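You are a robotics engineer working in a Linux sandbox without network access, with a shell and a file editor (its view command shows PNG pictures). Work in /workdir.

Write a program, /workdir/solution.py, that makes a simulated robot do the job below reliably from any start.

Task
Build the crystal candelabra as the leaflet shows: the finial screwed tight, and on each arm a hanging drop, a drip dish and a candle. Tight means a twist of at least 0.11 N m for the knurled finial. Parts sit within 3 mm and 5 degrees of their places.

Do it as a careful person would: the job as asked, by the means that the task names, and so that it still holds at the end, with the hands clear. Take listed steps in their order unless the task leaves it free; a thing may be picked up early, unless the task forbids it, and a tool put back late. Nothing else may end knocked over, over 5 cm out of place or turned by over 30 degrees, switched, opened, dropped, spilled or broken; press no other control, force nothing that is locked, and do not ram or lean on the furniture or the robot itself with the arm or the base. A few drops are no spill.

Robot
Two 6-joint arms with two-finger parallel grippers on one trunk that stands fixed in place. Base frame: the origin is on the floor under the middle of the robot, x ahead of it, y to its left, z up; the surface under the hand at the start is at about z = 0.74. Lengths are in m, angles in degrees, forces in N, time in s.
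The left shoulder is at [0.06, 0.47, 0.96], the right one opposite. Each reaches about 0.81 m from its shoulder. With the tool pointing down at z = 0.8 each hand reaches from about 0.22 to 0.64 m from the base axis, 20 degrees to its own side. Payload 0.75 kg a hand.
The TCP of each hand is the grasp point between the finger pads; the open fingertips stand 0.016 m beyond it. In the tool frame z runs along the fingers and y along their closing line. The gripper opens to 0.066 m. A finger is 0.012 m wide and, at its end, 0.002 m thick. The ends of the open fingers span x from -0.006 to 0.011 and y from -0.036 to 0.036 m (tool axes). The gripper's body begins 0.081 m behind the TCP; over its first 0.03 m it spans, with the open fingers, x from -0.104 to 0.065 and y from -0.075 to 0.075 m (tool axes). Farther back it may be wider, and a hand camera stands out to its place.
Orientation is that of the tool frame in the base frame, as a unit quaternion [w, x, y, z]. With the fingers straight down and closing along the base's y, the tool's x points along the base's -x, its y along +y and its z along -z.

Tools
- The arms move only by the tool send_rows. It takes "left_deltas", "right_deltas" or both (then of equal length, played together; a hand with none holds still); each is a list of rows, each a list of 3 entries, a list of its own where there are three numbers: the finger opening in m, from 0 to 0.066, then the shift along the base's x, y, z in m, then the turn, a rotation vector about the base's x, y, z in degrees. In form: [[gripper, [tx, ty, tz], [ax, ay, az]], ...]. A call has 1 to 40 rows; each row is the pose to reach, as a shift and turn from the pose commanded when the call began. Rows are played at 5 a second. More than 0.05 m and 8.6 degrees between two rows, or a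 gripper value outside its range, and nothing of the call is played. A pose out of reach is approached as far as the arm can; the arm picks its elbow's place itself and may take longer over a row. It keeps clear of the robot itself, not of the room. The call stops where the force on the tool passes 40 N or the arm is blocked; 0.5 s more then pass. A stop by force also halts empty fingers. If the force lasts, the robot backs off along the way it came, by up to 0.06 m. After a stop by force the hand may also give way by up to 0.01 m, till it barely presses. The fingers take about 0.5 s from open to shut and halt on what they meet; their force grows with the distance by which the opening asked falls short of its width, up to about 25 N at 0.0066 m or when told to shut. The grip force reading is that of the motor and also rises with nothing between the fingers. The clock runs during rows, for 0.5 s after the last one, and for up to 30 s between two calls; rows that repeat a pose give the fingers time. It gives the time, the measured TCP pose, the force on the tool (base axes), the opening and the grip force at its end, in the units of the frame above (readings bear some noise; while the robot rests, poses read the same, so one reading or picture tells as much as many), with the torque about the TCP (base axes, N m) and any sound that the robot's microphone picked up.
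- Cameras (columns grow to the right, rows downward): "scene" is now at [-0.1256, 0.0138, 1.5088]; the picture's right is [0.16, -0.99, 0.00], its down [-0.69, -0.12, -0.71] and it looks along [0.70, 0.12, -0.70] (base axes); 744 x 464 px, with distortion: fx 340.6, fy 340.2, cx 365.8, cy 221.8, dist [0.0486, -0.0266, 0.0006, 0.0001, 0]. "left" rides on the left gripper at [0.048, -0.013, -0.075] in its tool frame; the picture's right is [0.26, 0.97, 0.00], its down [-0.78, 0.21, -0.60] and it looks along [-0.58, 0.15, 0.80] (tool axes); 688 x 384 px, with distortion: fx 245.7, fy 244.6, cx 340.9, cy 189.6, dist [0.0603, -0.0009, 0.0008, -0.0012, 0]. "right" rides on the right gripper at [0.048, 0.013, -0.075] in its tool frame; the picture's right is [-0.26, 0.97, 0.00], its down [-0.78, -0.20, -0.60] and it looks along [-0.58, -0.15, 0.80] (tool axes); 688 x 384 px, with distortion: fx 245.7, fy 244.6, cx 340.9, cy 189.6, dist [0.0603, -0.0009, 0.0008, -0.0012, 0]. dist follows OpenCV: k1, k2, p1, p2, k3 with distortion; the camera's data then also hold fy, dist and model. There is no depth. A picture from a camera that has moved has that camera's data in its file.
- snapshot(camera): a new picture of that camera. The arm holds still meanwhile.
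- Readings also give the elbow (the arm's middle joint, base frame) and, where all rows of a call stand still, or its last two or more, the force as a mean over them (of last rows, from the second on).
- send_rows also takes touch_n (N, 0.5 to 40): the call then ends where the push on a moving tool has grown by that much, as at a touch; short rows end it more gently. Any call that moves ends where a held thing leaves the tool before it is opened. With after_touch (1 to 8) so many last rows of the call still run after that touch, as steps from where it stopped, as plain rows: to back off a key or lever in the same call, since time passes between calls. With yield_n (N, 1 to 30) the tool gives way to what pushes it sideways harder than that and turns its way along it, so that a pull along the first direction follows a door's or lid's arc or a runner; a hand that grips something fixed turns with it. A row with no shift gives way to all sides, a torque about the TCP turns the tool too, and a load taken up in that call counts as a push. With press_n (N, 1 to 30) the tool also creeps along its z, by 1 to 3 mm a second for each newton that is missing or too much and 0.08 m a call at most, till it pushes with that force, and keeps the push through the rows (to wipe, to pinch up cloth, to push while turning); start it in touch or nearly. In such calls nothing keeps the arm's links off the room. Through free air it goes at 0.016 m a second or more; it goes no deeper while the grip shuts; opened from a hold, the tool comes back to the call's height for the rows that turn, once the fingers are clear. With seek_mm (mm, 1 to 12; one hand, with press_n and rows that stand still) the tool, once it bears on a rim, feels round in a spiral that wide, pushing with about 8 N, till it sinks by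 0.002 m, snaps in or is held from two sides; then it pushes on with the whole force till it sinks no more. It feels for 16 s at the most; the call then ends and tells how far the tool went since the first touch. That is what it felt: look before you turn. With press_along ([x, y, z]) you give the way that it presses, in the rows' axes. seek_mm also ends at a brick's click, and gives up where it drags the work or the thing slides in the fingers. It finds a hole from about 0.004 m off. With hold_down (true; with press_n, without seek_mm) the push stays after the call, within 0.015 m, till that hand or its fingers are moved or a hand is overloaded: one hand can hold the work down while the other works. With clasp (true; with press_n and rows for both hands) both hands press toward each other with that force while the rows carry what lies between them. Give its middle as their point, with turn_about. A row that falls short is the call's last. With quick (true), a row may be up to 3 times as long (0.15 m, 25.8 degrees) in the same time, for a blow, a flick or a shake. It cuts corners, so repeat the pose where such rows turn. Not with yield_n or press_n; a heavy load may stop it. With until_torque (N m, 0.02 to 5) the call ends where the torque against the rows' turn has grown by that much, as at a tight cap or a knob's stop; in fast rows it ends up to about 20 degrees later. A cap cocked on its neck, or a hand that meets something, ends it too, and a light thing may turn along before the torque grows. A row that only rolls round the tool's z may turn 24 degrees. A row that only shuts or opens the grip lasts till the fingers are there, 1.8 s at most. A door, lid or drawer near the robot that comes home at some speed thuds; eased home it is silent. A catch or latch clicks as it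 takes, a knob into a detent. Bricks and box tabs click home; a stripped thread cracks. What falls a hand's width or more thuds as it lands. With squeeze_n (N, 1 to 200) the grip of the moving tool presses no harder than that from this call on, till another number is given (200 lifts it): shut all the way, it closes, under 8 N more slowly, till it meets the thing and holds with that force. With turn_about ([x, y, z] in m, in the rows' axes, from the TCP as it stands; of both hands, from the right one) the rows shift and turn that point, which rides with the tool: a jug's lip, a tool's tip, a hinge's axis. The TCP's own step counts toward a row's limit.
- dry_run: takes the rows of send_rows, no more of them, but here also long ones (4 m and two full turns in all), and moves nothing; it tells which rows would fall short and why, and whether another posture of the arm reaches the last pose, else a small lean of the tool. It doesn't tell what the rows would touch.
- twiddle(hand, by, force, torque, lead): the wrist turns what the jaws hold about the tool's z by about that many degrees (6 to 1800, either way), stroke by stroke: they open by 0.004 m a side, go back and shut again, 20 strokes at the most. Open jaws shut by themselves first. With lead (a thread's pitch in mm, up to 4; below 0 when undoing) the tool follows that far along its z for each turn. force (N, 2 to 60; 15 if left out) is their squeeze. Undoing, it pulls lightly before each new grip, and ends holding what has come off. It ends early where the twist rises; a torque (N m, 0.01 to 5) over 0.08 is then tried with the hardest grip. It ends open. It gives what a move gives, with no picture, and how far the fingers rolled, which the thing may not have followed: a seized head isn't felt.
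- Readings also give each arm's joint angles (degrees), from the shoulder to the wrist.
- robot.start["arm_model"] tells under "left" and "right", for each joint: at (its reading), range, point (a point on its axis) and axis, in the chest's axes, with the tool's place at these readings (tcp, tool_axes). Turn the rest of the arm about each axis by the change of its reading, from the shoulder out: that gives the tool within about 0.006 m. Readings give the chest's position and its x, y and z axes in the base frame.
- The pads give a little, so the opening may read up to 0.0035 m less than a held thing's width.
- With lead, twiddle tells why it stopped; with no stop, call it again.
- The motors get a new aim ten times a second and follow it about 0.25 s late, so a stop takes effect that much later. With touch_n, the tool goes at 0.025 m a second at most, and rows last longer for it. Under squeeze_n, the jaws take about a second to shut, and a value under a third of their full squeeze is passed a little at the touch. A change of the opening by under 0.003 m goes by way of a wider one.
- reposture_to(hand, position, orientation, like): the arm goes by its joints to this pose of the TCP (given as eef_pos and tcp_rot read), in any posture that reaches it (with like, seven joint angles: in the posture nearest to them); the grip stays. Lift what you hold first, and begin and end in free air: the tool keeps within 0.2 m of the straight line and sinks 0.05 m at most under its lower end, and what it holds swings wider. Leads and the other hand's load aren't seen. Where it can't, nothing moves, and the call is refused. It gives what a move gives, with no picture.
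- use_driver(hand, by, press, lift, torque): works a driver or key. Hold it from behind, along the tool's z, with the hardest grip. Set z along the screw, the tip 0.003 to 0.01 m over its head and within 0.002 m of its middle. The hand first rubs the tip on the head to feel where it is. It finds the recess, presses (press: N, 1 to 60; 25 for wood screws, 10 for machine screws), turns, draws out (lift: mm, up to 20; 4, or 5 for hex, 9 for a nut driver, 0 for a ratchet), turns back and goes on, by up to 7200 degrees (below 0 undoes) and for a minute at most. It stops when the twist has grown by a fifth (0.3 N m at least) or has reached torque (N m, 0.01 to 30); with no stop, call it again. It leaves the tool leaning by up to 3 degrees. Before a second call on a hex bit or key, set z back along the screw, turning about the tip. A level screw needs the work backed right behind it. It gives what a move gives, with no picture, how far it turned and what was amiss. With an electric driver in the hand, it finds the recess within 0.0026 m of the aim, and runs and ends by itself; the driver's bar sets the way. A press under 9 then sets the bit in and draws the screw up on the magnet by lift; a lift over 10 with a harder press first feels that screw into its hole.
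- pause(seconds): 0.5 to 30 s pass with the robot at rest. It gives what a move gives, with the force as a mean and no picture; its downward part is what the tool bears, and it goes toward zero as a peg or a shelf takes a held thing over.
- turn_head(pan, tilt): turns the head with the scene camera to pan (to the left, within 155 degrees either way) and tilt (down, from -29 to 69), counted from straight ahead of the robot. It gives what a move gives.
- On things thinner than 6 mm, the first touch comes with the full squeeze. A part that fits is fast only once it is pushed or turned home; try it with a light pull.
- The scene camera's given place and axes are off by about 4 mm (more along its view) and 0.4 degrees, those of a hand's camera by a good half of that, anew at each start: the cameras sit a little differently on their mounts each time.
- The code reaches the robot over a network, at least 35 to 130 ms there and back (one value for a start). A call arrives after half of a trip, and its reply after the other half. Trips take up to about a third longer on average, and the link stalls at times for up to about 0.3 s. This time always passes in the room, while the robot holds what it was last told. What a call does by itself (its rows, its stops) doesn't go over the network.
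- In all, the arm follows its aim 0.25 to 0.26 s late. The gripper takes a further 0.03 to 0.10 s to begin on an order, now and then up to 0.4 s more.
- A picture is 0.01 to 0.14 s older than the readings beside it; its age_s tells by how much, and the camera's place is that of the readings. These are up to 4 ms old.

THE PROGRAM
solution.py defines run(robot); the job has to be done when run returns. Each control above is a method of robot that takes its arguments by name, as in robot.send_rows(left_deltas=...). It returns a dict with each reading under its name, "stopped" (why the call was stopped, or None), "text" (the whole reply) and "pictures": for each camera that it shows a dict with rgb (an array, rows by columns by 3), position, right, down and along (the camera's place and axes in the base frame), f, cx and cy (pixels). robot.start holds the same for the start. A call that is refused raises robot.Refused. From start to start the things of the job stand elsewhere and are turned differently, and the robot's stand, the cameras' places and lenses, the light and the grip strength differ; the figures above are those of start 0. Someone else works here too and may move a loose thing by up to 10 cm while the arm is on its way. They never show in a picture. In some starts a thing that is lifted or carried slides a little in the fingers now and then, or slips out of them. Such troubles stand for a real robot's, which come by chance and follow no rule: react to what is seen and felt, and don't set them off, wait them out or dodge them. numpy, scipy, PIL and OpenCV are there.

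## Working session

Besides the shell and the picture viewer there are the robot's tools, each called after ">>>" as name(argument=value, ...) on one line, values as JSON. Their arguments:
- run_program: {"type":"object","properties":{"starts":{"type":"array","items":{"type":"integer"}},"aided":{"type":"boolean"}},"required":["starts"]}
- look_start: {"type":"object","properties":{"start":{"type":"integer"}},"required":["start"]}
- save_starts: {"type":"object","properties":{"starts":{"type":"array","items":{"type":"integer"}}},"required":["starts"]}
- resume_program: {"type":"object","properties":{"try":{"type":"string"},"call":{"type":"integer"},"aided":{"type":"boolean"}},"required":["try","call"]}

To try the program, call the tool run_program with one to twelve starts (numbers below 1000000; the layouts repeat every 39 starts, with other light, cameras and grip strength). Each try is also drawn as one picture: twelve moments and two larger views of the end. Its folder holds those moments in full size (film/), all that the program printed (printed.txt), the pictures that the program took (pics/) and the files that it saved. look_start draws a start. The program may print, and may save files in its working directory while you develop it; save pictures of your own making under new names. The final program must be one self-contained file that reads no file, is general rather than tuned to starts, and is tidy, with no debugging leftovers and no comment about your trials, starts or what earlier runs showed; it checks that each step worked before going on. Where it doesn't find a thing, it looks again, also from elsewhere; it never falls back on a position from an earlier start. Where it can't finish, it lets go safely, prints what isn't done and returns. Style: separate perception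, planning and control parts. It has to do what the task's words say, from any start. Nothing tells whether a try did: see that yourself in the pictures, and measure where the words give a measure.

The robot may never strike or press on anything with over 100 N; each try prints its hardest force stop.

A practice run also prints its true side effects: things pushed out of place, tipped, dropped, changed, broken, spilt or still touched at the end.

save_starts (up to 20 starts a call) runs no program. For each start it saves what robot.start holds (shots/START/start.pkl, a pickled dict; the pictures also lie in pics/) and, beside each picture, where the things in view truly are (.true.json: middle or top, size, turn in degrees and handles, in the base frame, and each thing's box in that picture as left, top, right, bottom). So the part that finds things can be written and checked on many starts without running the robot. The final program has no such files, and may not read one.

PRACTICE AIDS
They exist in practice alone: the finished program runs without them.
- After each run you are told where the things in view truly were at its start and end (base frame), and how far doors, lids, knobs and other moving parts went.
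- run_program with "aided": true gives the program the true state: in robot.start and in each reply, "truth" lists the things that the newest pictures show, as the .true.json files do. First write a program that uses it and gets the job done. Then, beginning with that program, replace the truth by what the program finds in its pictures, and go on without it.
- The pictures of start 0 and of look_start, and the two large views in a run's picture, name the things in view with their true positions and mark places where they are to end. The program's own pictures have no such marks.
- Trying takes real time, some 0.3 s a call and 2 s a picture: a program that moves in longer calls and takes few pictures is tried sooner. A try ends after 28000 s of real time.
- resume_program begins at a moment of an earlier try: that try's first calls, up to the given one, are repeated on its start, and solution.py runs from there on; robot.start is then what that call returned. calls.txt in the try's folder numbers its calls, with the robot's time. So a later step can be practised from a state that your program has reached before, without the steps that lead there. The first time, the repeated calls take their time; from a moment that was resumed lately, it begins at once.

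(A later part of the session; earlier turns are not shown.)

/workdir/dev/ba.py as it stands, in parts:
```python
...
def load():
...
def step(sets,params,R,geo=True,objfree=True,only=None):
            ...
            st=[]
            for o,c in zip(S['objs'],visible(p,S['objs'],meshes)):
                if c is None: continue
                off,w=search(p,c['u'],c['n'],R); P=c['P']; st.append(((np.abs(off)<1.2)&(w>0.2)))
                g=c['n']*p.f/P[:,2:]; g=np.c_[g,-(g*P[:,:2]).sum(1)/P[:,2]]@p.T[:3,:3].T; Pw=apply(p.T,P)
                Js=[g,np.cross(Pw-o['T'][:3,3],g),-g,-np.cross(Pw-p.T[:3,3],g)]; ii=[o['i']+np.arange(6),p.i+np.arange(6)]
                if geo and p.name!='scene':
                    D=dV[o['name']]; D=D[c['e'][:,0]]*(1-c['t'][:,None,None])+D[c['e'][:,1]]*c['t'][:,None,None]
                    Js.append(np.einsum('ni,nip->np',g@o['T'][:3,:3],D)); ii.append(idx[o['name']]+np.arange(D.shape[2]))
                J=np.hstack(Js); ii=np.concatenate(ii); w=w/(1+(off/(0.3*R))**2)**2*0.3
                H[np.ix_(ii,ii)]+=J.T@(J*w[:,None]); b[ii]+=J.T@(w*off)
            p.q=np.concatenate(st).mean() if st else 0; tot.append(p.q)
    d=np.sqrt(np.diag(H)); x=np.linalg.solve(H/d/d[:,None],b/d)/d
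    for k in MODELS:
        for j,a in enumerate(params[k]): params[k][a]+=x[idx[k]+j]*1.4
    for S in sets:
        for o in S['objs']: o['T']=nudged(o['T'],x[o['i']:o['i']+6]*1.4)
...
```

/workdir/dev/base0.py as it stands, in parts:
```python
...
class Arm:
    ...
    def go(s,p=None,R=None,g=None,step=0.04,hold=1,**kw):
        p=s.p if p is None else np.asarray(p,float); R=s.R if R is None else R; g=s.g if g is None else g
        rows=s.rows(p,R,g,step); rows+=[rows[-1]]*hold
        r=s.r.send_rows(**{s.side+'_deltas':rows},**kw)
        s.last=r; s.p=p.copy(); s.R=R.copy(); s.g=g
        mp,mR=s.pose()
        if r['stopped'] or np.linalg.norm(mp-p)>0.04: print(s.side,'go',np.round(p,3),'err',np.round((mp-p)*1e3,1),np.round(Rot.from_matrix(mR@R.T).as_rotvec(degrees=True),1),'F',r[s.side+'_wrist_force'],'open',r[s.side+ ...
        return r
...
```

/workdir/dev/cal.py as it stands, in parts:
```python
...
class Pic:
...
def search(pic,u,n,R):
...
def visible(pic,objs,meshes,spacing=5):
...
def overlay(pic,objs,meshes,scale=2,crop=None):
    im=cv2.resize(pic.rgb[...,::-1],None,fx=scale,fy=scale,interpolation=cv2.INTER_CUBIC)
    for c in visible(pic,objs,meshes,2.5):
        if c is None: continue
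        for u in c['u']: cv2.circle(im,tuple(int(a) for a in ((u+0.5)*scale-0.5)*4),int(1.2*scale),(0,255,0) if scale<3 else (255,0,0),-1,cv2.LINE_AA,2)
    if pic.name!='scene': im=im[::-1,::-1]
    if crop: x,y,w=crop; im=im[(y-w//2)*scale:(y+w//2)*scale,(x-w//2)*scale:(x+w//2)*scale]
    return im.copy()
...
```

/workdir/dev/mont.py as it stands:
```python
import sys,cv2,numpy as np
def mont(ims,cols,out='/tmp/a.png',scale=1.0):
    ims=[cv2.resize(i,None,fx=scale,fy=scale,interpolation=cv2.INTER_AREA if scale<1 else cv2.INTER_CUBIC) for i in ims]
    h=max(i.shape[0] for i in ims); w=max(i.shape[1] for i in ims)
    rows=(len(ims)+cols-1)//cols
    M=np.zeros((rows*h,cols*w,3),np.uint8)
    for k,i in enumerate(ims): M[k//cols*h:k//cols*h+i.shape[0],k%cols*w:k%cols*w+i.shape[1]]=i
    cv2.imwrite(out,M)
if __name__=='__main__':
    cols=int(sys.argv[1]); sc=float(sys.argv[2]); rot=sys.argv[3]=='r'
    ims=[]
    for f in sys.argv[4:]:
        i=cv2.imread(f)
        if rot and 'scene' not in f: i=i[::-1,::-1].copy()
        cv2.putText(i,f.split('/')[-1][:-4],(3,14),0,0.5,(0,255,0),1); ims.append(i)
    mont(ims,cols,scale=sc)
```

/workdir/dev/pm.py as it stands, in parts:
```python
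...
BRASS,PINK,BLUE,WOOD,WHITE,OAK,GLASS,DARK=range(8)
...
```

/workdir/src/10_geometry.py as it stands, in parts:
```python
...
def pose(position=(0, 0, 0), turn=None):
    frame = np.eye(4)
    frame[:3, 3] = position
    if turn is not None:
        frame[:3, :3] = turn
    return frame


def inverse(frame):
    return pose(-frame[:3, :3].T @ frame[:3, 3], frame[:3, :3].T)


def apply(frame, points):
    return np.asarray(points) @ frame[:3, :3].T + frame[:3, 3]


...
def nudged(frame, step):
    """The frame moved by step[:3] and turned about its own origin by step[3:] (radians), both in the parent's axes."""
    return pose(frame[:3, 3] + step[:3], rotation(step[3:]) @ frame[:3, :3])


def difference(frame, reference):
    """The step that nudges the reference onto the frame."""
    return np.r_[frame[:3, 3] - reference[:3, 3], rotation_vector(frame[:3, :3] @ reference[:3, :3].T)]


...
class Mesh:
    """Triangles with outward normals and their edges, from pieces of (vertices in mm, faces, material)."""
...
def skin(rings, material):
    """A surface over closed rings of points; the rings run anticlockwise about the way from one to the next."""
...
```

View /tmp/a.png

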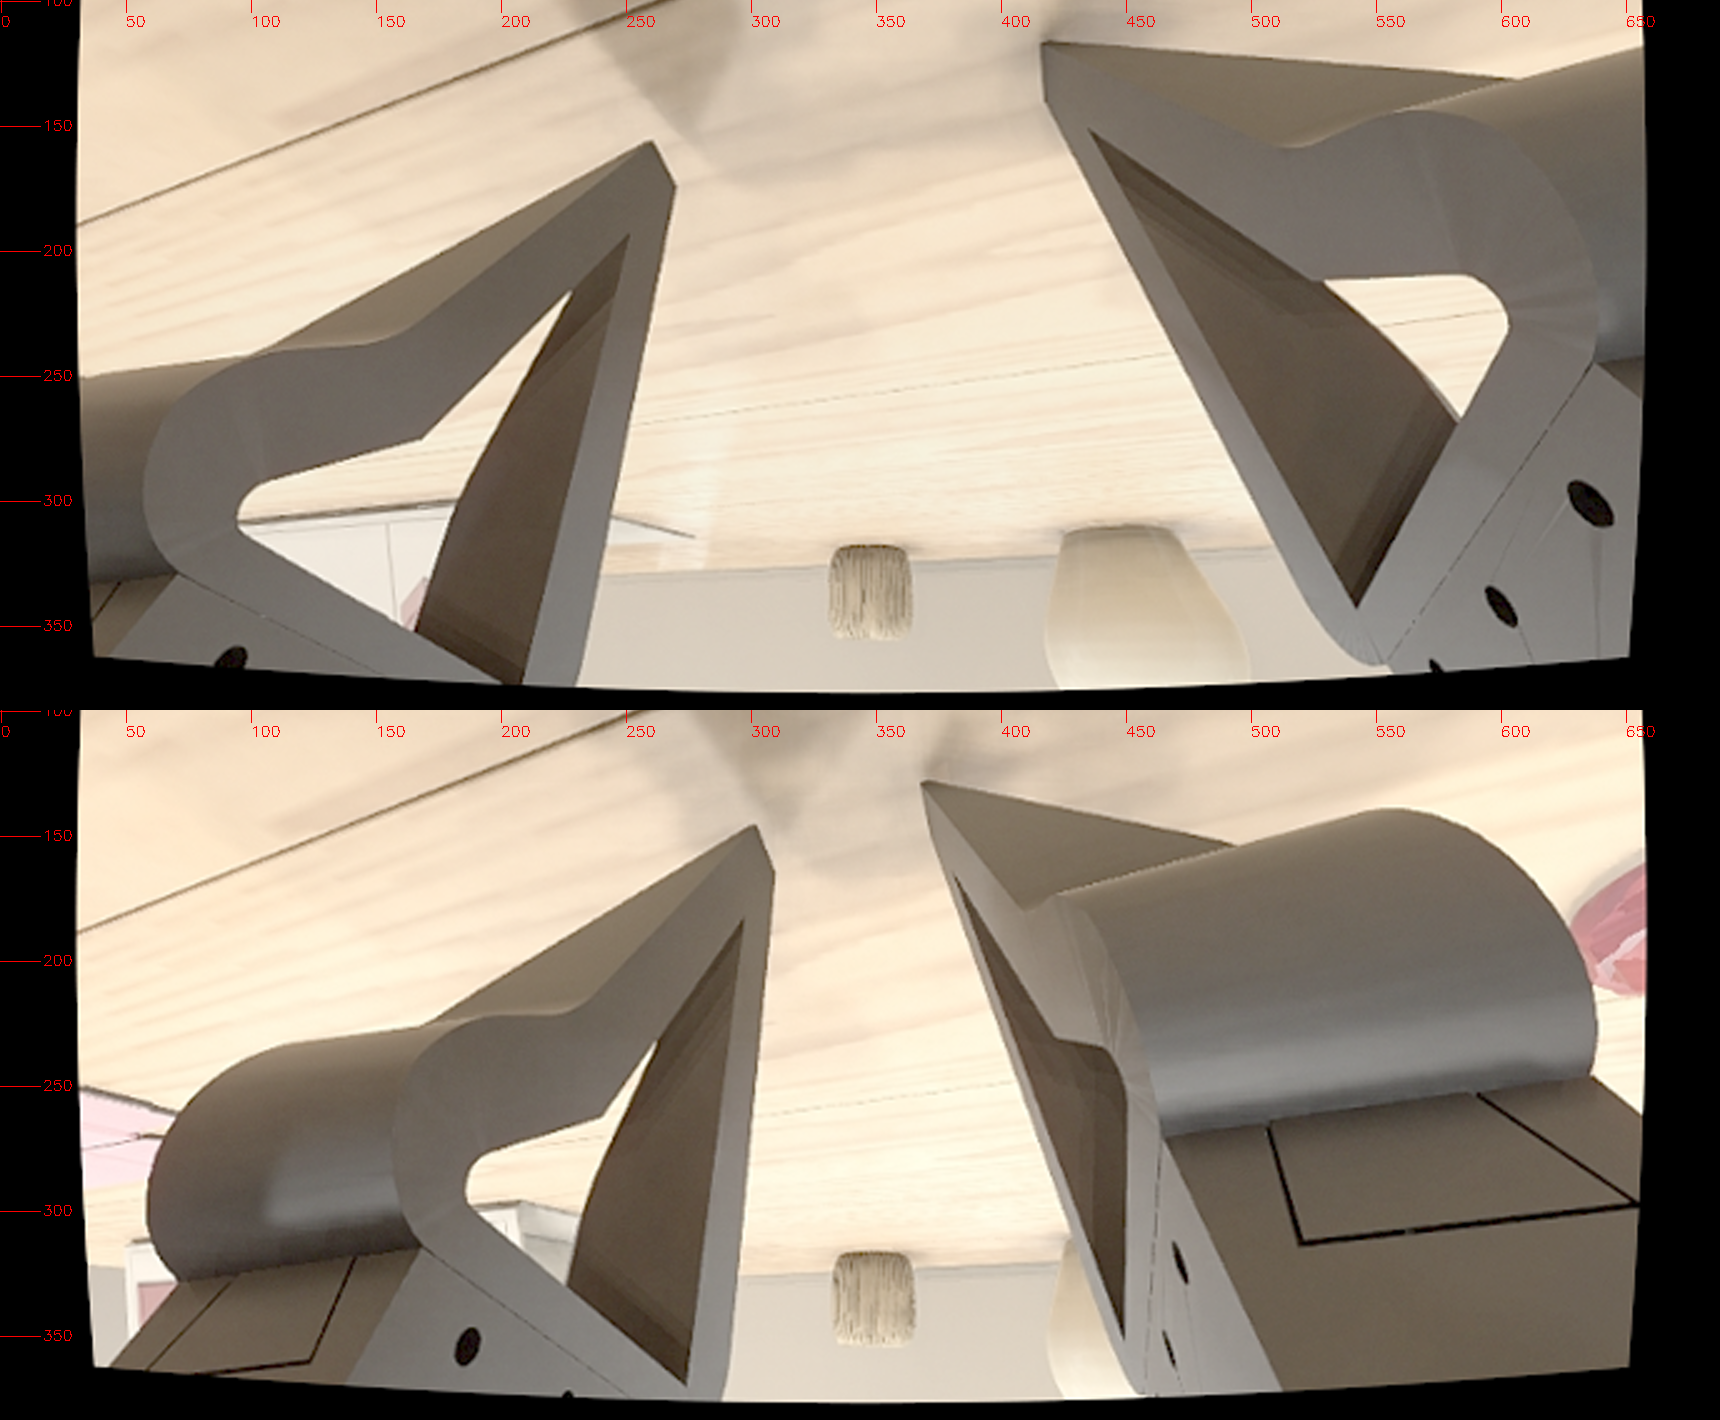

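```bash
cd /workdir && python3 - <<'E'
import sys; sys.path.insert(0,'/workdir/dev')
from cal import *
np.set_printoptions(suppress=True,linewidth=200,precision=1)
Ms={'left':[],'right':[]}
for s in range(39):
    st=pickle.load(open(f"/workdir/shots/{s}/start.pkl",'rb'))
    for side in Ms:
        d=st['pictures'][side]; R=np.array([d['right'],d['down'],d['along']]).T
        Ms[side].append(inverse(pose(st[side+'_eef_pos'],Rotation.from_quat(np.roll(st[side+'_tcp_rot'],-1)).as_matrix()))@pose(d['position'],R))
for side in Ms:
    M=np.array(Ms[side]); print(side,M[:,:3,3].mean(0)*1e3,M[:,:3,3].std(0)*1e3,np.degrees(Rotation.from_matrix(M[:,:3,:3]).mean().as_rotvec()),np.degrees(Rotation.from_matrix(M[:,:3,:3]).as_rotvec()).std(0)*10)
M=Ms['right'][0]
def ray(x,y,top): 
    u=(x+0.5)/2.5-0.5; v=(y+0.5+250-(0 if top else 710))/2.5-0.5
    return M[:3,:3]@[(u-340.9)/245.7,(v-189.6)/244.6,1]
def bp(pts,top,yy):
    o=M[:3,3]; return np.array([o+ray(*p,top)*(yy-o[1])/ray(*p,top)[1] for p in pts])*1e3
print(bp([(1041,44),(1046,101),(1305,610),(1380,664),(1597,362),(1597,300),(1570,200),(1500,130),(1430,112),(1370,122),(1295,150),(1088,128),(1313,281),(1465,274),(1508,322),(1357,608)],1,0.033)[:,[0,2]].T)
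print(bp([(651,141),(676,186),(578,680),(175,572),(143,490),(170,400),(260,352),(385,338),(628,233),(422,438),(270,482),(237,520)],1,-0.033)[:,[0,2]].T)
print(bp([(754,824),(775,874),(723,1400),(418,1246),(391,1150),(430,1025),(570,1010),(743,918),(602,1115),(464,1190),(686,1385)],0,-0.014)[:,[0,2]].T)
def tri(p1,p2,dy):
    a,b=ray(*p1,1),ray(*p2,0); t=np.linalg.lstsq(np.c_[a,-b],[0,dy,0],rcond=None)[0]; return (M[:3,3]+a*t[0])*1e3
for p1,p2 in [((1041,44),(921,783)),((1597,362),(1163,1138)),((1088,128),(955,872)),((1313,281),(1055,1038)),((1357,608),(1124,1338))]: print(tri(p1,p2,0.0191))
for p1,p2 in [((651,141),(754,824)),((676,186),(775,874)),((175,572),(418,1246)),((628,233),(743,918)),((422,438),(602,1115))]: print(tri(p1,p2,-0.0191))
def ony(p,top,z):
    r=ray(*p,top); o=M[:3,3]; return (o+r*(z-o[2])/r[2])*1e3
for z in (-0.045,-0.05): print(ony((1590,1077),0,z),ony((1163,1138),0,z),ony((190,1282),0,z),ony((418,1246),0,z))
E
```

```text
left [ 47.9 -12.3 -75.6] [0.9 0.7 0.2] [-31.2 -24.   72.5] [0.8 0.6 0.6]
right [ 47.7  12.6 -74.4] [0.3 0.3 0.2] [-25.7 -33.4 100.8] [0.9 0.7 0.6]
[[  4.7  -5.6 -12.6  -5.2  24.9  27.   29.6  30.6  29.8  27.7  23.2   2.1  16.1  24.2  23.6  -3.7]
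 [ 22.7  22.5 -54.5 -60.4 -60.7 -59.8 -57.6 -54.4 -51.3 -48.3 -43.3  -1.7 -47.2 -55.4 -57.7 -57.7]]
[[  7.3  -2.4 -16.9  22.2  26.5  29.   27.4  21.4   3.   13.5  21.2  21.3]
 [ 16.5  17.  -52.6 -58.9 -56.5 -52.3 -47.3 -40.7  -3.6 -44.7 -53.  -55.5]]
[[  8.3  -1.7 -10.3  25.   28.9  31.1  23.6   4.8  16.6  24.2  -3.3]
 [ 14.7  15.3 -56.8 -60.7 -58.2 -52.4 -43.7  -6.7 -47.4 -57.5 -57.8]]
[ 6.2 32.3 19.4]
[ 17.3  39.9 -56. ]
[-0.8 34.3  3. ]
[  8.4  38.1 -40.3]
[-19.3  39.3 -52.5]
[  5.8 -34.6  19.8]
[ -4.  -34.4  19.9]
[ 16.7 -42.9 -55.5]
[ -0.2 -36.3   1.5]
[  7.8 -40.7 -39.7]
[ -0.7  55.8 -45. ] [ -0.4  25.7 -45. ] [ -0.2 -71.4 -45. ] [  0.1 -43.5 -45. ]
[  7.3  48.5 -50. ] [  7.6  23.5 -50. ] [  7.8 -57.3 -50. ] [  8.  -34.1 -50. ]
```

```bash
cd /workdir && cat > dev/fing.py <<'E'
from cal import *
import cal
from mont import mont
def m_finger(p,sg):
    rect=lambda x0,x1,y0,y1,y2,z:[(x1,y1,z),(x0,y2,z),(x0,y0,z),(x1,y0,z)]
    a=skin([rect(0,0.01,10,10.01,10.01,-55),rect(p['bx0'],p['bx1'],p['by0'],p['by1'],p['by2'],-55),rect(p['tx0'],p['tx1'],p['ty0'],p['ty1'],p['ty1'],p['tz']),rect(0,0.01,1,1.01,1.01,p['tz'])],DARK)
    prof=[(p[f'kx{i}'],p[f'kz{i}']) for i in range(8)]
    k=skin([[(0.01*x,p['ky0']-0.001,-55+0.01*z) for x,z in prof],[(x,p['ky0']+p['ks']*(z+50),z) for x,z in prof],[(x,p['ky1']+p['ko']*(z+50),z) for x,z in prof],[(0.01*x,p['ky1'],-55+0.01*z) for x,z in prof]],DARK)
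    pcs=[a,k]
    if sg<0: pcs=[(V*[1,-1,1],F[:,::-1],m) for V,F,m in pcs]
    return Mesh(*pcs)
P0=dict(bx0=-19,bx1=13,by0=7,by1=30,by2=28,tx0=-4.5,tx1=5.5,ty0=0,ty1=2,tz=19,ky0=7,ky1=33,ks=-0.1,ko=0)
for i,(x,z) in enumerate([(-12,-50),(8,-36),(16,-41),(20,-46),(21,-51),(17,-56),(22,-80),(-15,-80)]): P0[f'kx{i}']=x; P0[f'kz{i}']=z
def loadf():
    pics=[]
    def add(d,side,rd,key):
        p=Pic(d,'scene',None); p.name=side; p.key=key; p.g=rd[side+'_opening']
        p.T0=inverse(pose(rd[side+'_eef_pos'],Rotation.from_quat(np.roll(rd[side+'_tcp_rot'],-1)).as_matrix()))@p.T0
        p.feat=(np.log(p.rgb.astype('f4').mean(-1,keepdims=True)+60)*60*np.ones(3)).astype('f4'); pics.append(p)
    for s in range(39):
        st=pickle.load(open(f"/workdir/shots/{s}/start.pkl",'rb'))
        for side in ('left','right'): add(st['pictures'][side],side,st,(s,side))
    C=pickle.load(open('/workdir/runs/006_start0/calls.pkl','rb'))
    for i in range(83,102,2):
        side=C[i][1]['camera']; add(C[i][2]['pictures'][side],side,C[i-1][2],(0,side))
    return pics
def sil(p,params,ms):
    objs=[dict(name=sg,T=pose((0,sg*p.g/2,0))) for sg in (1,-1)]; return objs,visible(p,objs,ms,4)
if __name__=='__main__':
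    pics=loadf(); params=dict(P0); keys=sorted({p.key for p in pics}); cam={k:[p.T0 for p in pics if p.key==k][0] for k in keys}; cam0=dict(cam); ng=len(params)
    for it,R in enumerate([14,14,12,10,10,8,8,6,6,4,4,3,3,3,2,2,2]):
        ms={sg:m_finger(params,sg) for sg in (1,-1)}; dV={sg:np.stack([(m_finger({**params,a:params[a]+0.1},sg).vertices-ms[sg].vertices)/0.1 for a in params],-1) for sg in ms}
        n=ng+6*len(keys); H=np.zeros((n,n)); b=np.zeros(n); H[np.arange(ng),np.arange(ng)]=[400 if a in('ks','ko') else 0.3 for a in params]; q=[]
        for j,k in enumerate(keys):
            W=np.diag(1/np.r_[[0.0015]*3,[0.003]*3]**2); i=ng+6*j; H[i:i+6,i:i+6]+=W; b[i:i+6]+=W@difference(cam0[k],cam[k])
        for p in pics:
            p.T=cam[p.key]; objs,cs=sil(p,params,ms)
            for o,c in zip(objs,cs):
                if c is None: continue
                off,w=search(p,c['u'],c['n'],R); P=c['P']; out=(c['u']+c['n']*(off[:,None]+4)).astype(int).clip(0,[687,383]); inn=(c['u']+c['n']*(off[:,None]-4)).astype(int).clip(0,[687,383])
                w=w*c['sil']*(p.rgb[out[:,1],out[:,0]].max(-1)>p.rgb[inn[:,1],inn[:,0]].max(-1)*1.0+35); q.append(np.mean(np.abs(off[w>0])<1) if w.any() else 0)
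                g=c['n']*p.f/P[:,2:]; g=np.c_[g,-(g*P[:,:2]).sum(1)/P[:,2]]@p.T[:3,:3].T; Pw=apply(p.T,P); D=dV[o['name']]; D=D[c['e'][:,0]]*(1-c['t'][:,None,None])+D[c['e'][:,1]]*c['t'][:,None,None]
                Jm=np.hstack([-g,-np.cross(Pw-p.T[:3,3],g),np.einsum('ni,nip->np',g,D)]); ii=np.r_[ng+6*keys.index(p.key)+np.arange(6),np.arange(ng)]
                w=w/(1+(off/(0.3*R))**2)**2*0.3*(4 if p.g<0.06 else 1); H[np.ix_(ii,ii)]+=Jm.T@(Jm*w[:,None]); b[ii]+=Jm.T@(w*off)
        x=np.linalg.solve(H,b)*1.3
        for j,a in enumerate(params): params[a]+=x[j]
        for j,k in enumerate(keys): cam[k]=nudged(cam[k],x[ng+6*j:ng+6*j+6])
    print(np.mean(q),{a:round(float(v),2) for a,v in params.items()})
    d=np.array([difference(cam[k],cam0[k]) for k in keys]); print((d[:,:3]*1e3).mean(0),(d[:,:3]*1e3).std(0),np.degrees(d[:,3:]).std(0))
    for k in keys:
        if k[0] in (11,0,3,24,28,12,16,31): print(k,np.round(difference(cam[k],cam0[k])[:3]*1e3,1))
    ms={sg:m_finger(params,sg) for sg in (1,-1)}
    mont([overlay(p,sil(p,params,ms)[0],ms,2) for p in [pics[6],pics[9],pics[82],pics[85]]],2,scale=0.65)
E
python3 dev/fing.py
```

```text
0.9256963696143895 {'bx0': -25.22, 'bx1': 23.03, 'by0': 6.54, 'by1': 31.3, 'by2': 17.01, 'tx0': -0.72, 'tx1': 9.02, 'ty0': -0.07, 'ty1': 1.69, 'tz': 14.17, 'ky0': 6.06, 'ky1': 29.0, 'ks': -0.09, 'ko': 0.14, 'kx0': -11.59, 'kz0': -44.82, 'kx1': -8.08, 'kz1': -34.48, 'kx2': 25.13, 'kz2': -45.46, 'kx3': 23.94, 'kz3': -43.12, 'kx4': 22.43, 'kz4': -52.55, 'kx5': 20.81, 'kz5': -57.69, 'kx6': 19.81, 'kz6': -80.69, 'kx7': -21.71, 'kz7': -75.56}
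[ 0.07452871 -0.2700016  -0.4472295 ] [1.74826945 1.13703415 2.10668415] [0.08051455 0.08434821 0.12969039]
(0, 'left') [-1.9  2.4  3.6]
(0, 'right') [ 0.4 -0.8  1. ]
(3, 'left') [0.6 1.5 1.2]
(3, 'right') [-0.9 -0.7 -1.5]
(11, 'left') [ 1.8  0.1 -0.6]
(11, 'right') [ 0.5 -0.8 -2.6]
(12, 'left') [ 0.2  1.3 -2.5]
(12, 'right') [-2.4 -0.3  1.5]
(16, 'left') [ 1.6 -0.8  0.5]
(16, 'right') [-1.1 -1.9 -0.4]
(24, 'left') [3.2 0.9 0.5]
(24, 'right') [-3.3 -1.1  1.2]
(28, 'left') [-1.6 -0.6 -1.1]
(28, 'right') [-1. -1.  3.]
(31, 'left') [0.9 0.  1.7]
(31, 'right') [-0.8  0.7  1.4]
```

View /tmp/a.png

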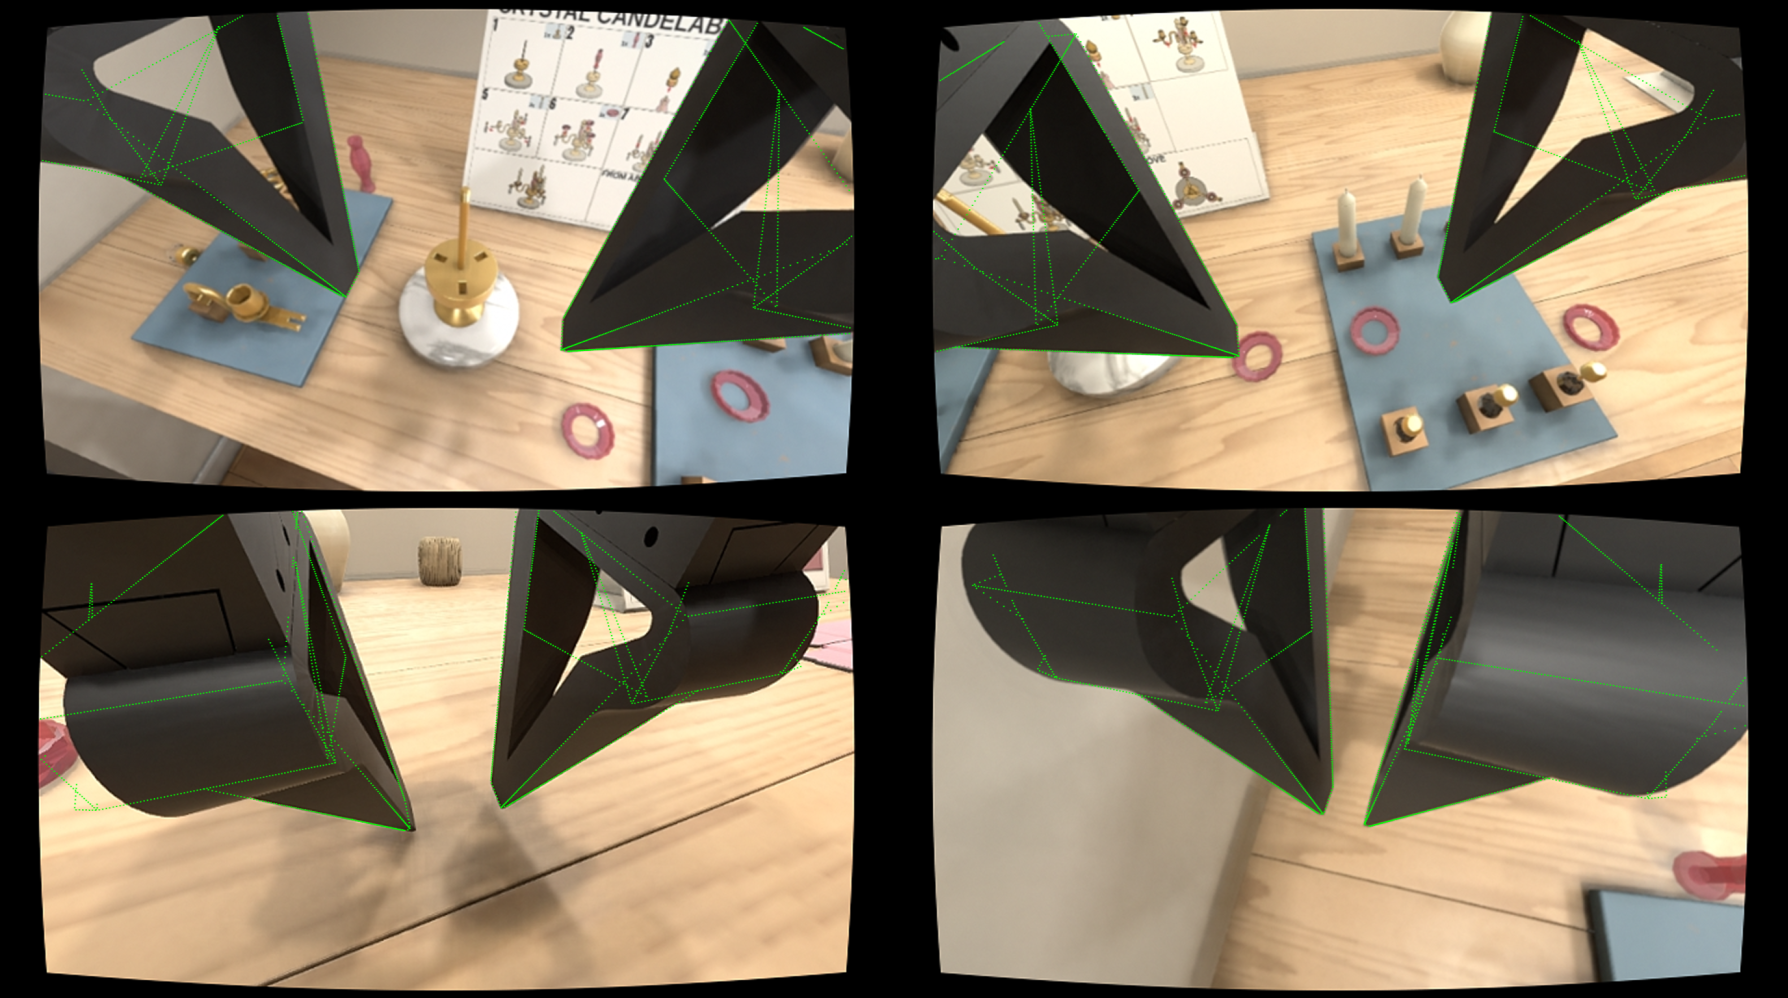

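```bash
cd /workdir; ls; ls dev src runs; wc -l src/* dev/*.py
```

```text
dev
pics
runs
shots
solution.py
src
start0
dev:
ba.pkl
ba.py
base0.py
cal.py
cam0.py
e1.py
e2.py
e3.py
e4.py
e5.py
fing.py
jarm.py
kerr.pkl
kin0.py
mont.py
pm.py
rec.py
sfm.py

runs:
002_start1
004_start11
005_start11
006_start0
007_start1
008_start12
008_start16
008_start24
008_start28
008_start3
008_start31

src:
00_head.py
10_geometry.py
   14 src/00_head.py
  149 src/10_geometry.py
   91 dev/ba.py
   31 dev/base0.py
   87 dev/cal.py
   13 dev/cam0.py
   10 dev/e1.py
   28 dev/e2.py
   34 dev/e3.py
   14 dev/e4.py
   31 dev/e5.py
   53 dev/fing.py
   25 dev/jarm.py
   21 dev/kin0.py
   16 dev/mont.py
   54 dev/pm.py
    7 dev/rec.py
   36 dev/sfm.py
  714 total
```

```bash
cd /workdir; cat src/00_head.py src/10_geometry.py; cat dev/kin0.py dev/jarm.py
```

```text
"""Builds the crystal candelabra with two arms, three cameras and 3-D models of the parts.

The file has four parts: shared geometry, perception, planning and control, and ends with the job itself.
Lengths are in metres and angles in degrees, except in the part drawings, which are in millimetres.
"""
import itertools
from dataclasses import dataclass, field

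import cv2
import numpy as np
from scipy import ndimage
from scipy.spatial.transform import Rotation

cv2.setNumThreads(1)


# ======================================================================================================================
# Geometry
# ======================================================================================================================

MM = 0.001
X, Y, Z = np.eye(3)


def unit(v):
    v = np.asarray(v, float)
    return v / np.maximum(np.linalg.norm(v, axis=-1, keepdims=True), 1e-12)


def length(v):
    return float(np.linalg.norm(v))


def rotation(vector):
    """The matrix of a rotation vector in radians."""
    return cv2.Rodrigues(np.asarray(vector, float))[0]


def rotation_vector(matrix):
    return Rotation.from_matrix(matrix).as_rotvec()


def about(axis, degrees):
    return rotation(np.asarray(axis) * np.radians(degrees))


def pose(position=(0, 0, 0), turn=None):
    frame = np.eye(4)
    frame[:3, 3] = position
    if turn is not None:
        frame[:3, :3] = turn
    return frame


def inverse(frame):
    return pose(-frame[:3, :3].T @ frame[:3, 3], frame[:3, :3].T)


def apply(frame, points):
    return np.asarray(points) @ frame[:3, :3].T + frame[:3, 3]


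def shifted(frame, shift):
    return pose(frame[:3, 3] + shift, frame[:3, :3])


def nudged(frame, step):
    """The frame moved by step[:3] and turned about its own origin by step[3:] (radians), both in the parent's axes."""
    return pose(frame[:3, 3] + step[:3], rotation(step[3:]) @ frame[:3, :3])


def difference(frame, reference):
    """The step that nudges the reference onto the frame."""
    return np.r_[frame[:3, 3] - reference[:3, 3], rotation_vector(frame[:3, :3] @ reference[:3, :3].T)]


def turned_about(frame, turn, point):
    return pose(point + turn @ (frame[:3, 3] - point), turn @ frame[:3, :3])


def angle_between(a, b):
    return float(np.degrees(np.arccos(np.clip(unit(a) @ unit(b), -1, 1))))


def aligning(a, b):
    """The smallest rotation that takes direction a to direction b."""
    axis = np.cross(a, b)
    if length(axis) < 1e-9:
        axis = np.cross(a, X if abs(unit(a)[0]) < 0.9 else Y)
    return about(unit(axis), angle_between(a, b))


def heading(v):
    return float(np.degrees(np.arctan2(v[1], v[0])))


def wrapped(degrees, period=360):
    return (degrees + period / 2) % period - period / 2


def skew(v):
    return np.array([[0, -v[2], v[1]], [v[2], 0, -v[0]], [-v[1], v[0], 0]])


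class Mesh:
    """Triangles with outward normals and their edges, from pieces of (vertices in mm, faces, material)."""

    def __init__(self, *pieces):
        starts = np.cumsum([0] + [len(piece[0]) for piece in pieces])
        self.vertices = np.vstack([piece[0] for piece in pieces]) * MM
        self.faces = np.vstack([piece[1] + start for piece, start in zip(pieces, starts)])
        self.material = np.concatenate([np.full(len(piece[1]), piece[2]) for piece in pieces])
        corners = self.vertices[self.faces]
        self.normals = unit(np.cross(corners[:, 1] - corners[:, 0], corners[:, 2] - corners[:, 0]))
        self.offsets = (self.normals * corners[:, 0]).sum(1)
        sides = np.sort(self.faces[:, [0, 1, 1, 2, 2, 0]].reshape(-1, 2), axis=1)
        order = np.lexsort(sides.T)
        shared = np.flatnonzero((sides[order[1:]] == sides[order[:-1]]).all(1))
        self.edges = sides[order[shared]]
        self.beside = np.c_[order[shared], order[shared + 1]] // 3
        self.sharp = (self.normals[self.beside[:, 0]] * self.normals[self.beside[:, 1]]).sum(1) < 0.5
        self.middle = (self.vertices.min(0) + self.vertices.max(0)) / 2
        self.radius = np.linalg.norm(self.vertices - self.middle, axis=1).max()


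def skin(rings, material):
    """A surface over closed rings of points; the rings run anticlockwise about the way from one to the next."""
    rings = np.asarray(rings, float)
    count, size = rings.shape[:2]
    index = np.arange(count * size).reshape(count, size)
    a, b = index[:-1], np.roll(index[:-1], -1, axis=1)
    c, d = np.roll(index[1:], -1, axis=1), index[1:]
    faces = np.r_[np.stack([a, b, c], -1).reshape(-1, 3), np.stack([a, c, d], -1).reshape(-1, 3)]
    return rings.reshape(-1, 3), faces, material


def lathe(profile, material, at=(0, 0, 0), sides=24):
    """A body turned about z; the profile of (radius, z) goes up the outside."""
    turns = np.linspace(0, 2 * np.pi, sides, endpoint=False)
    grow = 2 / (1 + np.cos(np.pi / sides))
    rings = [np.c_[grow * max(r, 0.01) * np.cos(turns), grow * max(r, 0.01) * np.sin(turns), np.full(sides, z)]
             for r, z in profile]
    return skin(np.array(rings) + at, material)


def slab(profile, material, at=(0, 0, 0), turn=0):
    """Like a lathe with a rectangular section; the profile holds (half length, half width, z)."""
    rings = [[(a, b, z), (-a, b, z), (-a, -b, z), (a, -b, z)] for a, b, z in np.maximum(profile, [0.01, 0.01, -1e3])]
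    return skin((np.array(rings) + at) @ about(Z, turn).T, material)


def box(xs, ys, zs, material):
    a, b = (xs[1] - xs[0]) / 2, (ys[1] - ys[0]) / 2
    return slab([(0, 0, zs[0]), (a, b, zs[0]), (a, b, zs[1]), (0, 0, zs[1])], material, (np.mean(xs), np.mean(ys), 0))


def tube(path, radius, material, sides=10):
    """A round tube along a path of (x, z) points."""
    middle = np.insert(np.asarray(path, float), 1, 0, axis=1)
    across = np.cross(Y, unit(np.gradient(middle, axis=0)))
    turns = np.linspace(0, 2 * np.pi, sides, endpoint=False)[:, None]
    radius = radius * 2 / (1 + np.cos(np.pi / sides))
    return skin([p + radius * (np.cos(turns) * n + np.sin(turns) * Y) for p, n in zip(middle, across)], material)
def Rx(a): c,s=np.cos(np.radians(a)),np.sin(np.radians(a)); return np.array([[1,0,0],[0,c,-s],[0,s,c]])
def Ry(a): c,s=np.cos(np.radians(a)),np.sin(np.radians(a)); return np.array([[c,0,s],[0,1,0],[-s,0,c]])
def Rz(a): c,s=np.cos(np.radians(a)),np.sin(np.radians(a)); return np.array([[c,-s,0],[s,c,0],[0,0,1]])
SG={'left':-1,'right':1}
def fk(side,q):
    s=SG[side]; q1,q2,_,q4,q5,q6,q7=q
    S=np.array([0.06,-0.47*s,0.96]); A=Rz(s*q1)@Ry(q2); E=S+A@[0.06,0,0.3]
    B=A@Ry(q4-90); W=E+B@[0.3,0,0]; C=B@Rx(s*q5)@Ry(q6)@Rx(s*q7)@Ry(90)
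    return W+C@[0,0,0.2],C
def ik(side,p,R):
    s=SG[side]; S=np.array([0.06,-0.47*s,0.96]); W=np.asarray(p)-0.2*R[:,2]-S
    h=np.degrees(np.arctan2(W[1],W[0])); r=np.hypot(W[0],W[1]); d=np.linalg.norm(W); a=np.hypot(0.06,0.3); b=0.3
    if d>a+b-0.002: return None
    el=np.degrees(np.arccos((a*a+b*b-d*d)/(2*a*b))); al=np.degrees(np.arccos((a*a+d*d-b*b)/(2*a*d)))
    off=np.degrees(np.arctan2(0.06,0.3))
    q2=90-np.degrees(np.arctan2(W[2],r))-al-off; q4=180-el+off
    M=(Rz(h)@Ry(q2+q4-90)).T@R@Ry(-90)
    q6=np.degrees(np.arccos(np.clip(M[0,0],-1,1))); q5=np.degrees(np.arctan2(M[1,0],-M[2,0])); q7=np.degrees(np.arctan2(M[0,1],M[0,2]))
    q=np.array([s*h,q2,0,q4,s*q5,q6,s*q7])
    if not(-104<q2<70 and q4<178 and q6<124 and abs(q7)<173 and abs(q5)<173): return None
    return q
J=[0,1,3,4,5,6]
def q7(q): return np.insert(np.asarray(q,float),2,0)
class JArm:
    def __init__(s,robot,side):
        s.r=robot; s.side=side; s.last=robot.start; s.g=0.066
        s.q=ik(side,np.array(robot.start[side+'_eef_pos']),q2R(robot.start[side+'_tcp_rot']))[J]
    def meas(s): return np.array(s.last[s.side+'_joint angles'])[J]
    def play(s,qs,g=None,**kw):
        s.g=s.g if g is None else g
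        p0,R0=fk(s.side,q7(s.q)); rows=[]
        for q in qs:
            p,R=fk(s.side,q7(q)); rows.append([s.g,list(p-p0),list(Rot.from_matrix(R@R0.T).as_rotvec(degrees=True))])
        s.last=s.r.send_rows(**{s.side+'_deltas':rows},**kw); s.q=np.array(qs[-1],float)
        s.r.calls[-1][1]['q']=np.array(qs)
        ex=[l for l in s.last['text'].split('\n') if not l.startswith(('time','left_','right_','chest','head','truth','stops so')) and 'allow a turn' not in l]
        if ex or s.last['stopped']: print(len(s.r.calls),s.last['stopped'],ex)
        return s.last
    def goq(s,q,g=None,hold=0,step=5.0,**kw):
        q=np.asarray(q,float); n=1
        while True:
            qs=[s.q+(q-s.q)*(i/n) for i in range(n+1)]; P=[fk(s.side,q7(a)) for a in qs]
            if all(np.linalg.norm(a[0]-b[0])<0.008*step and Rot.from_matrix(a[1]@b[1].T).magnitude()<np.radians(1.6*step) for a,b in zip(P,P[1:])) and np.abs(q-s.q).max()/n<2*step: break
            n+=1
        return s.play(qs[1:]+[q]*hold,g,**kw)
    def go(s,p,R,**kw): return s.goq(ik(s.side,p,R)[J],**kw)
```

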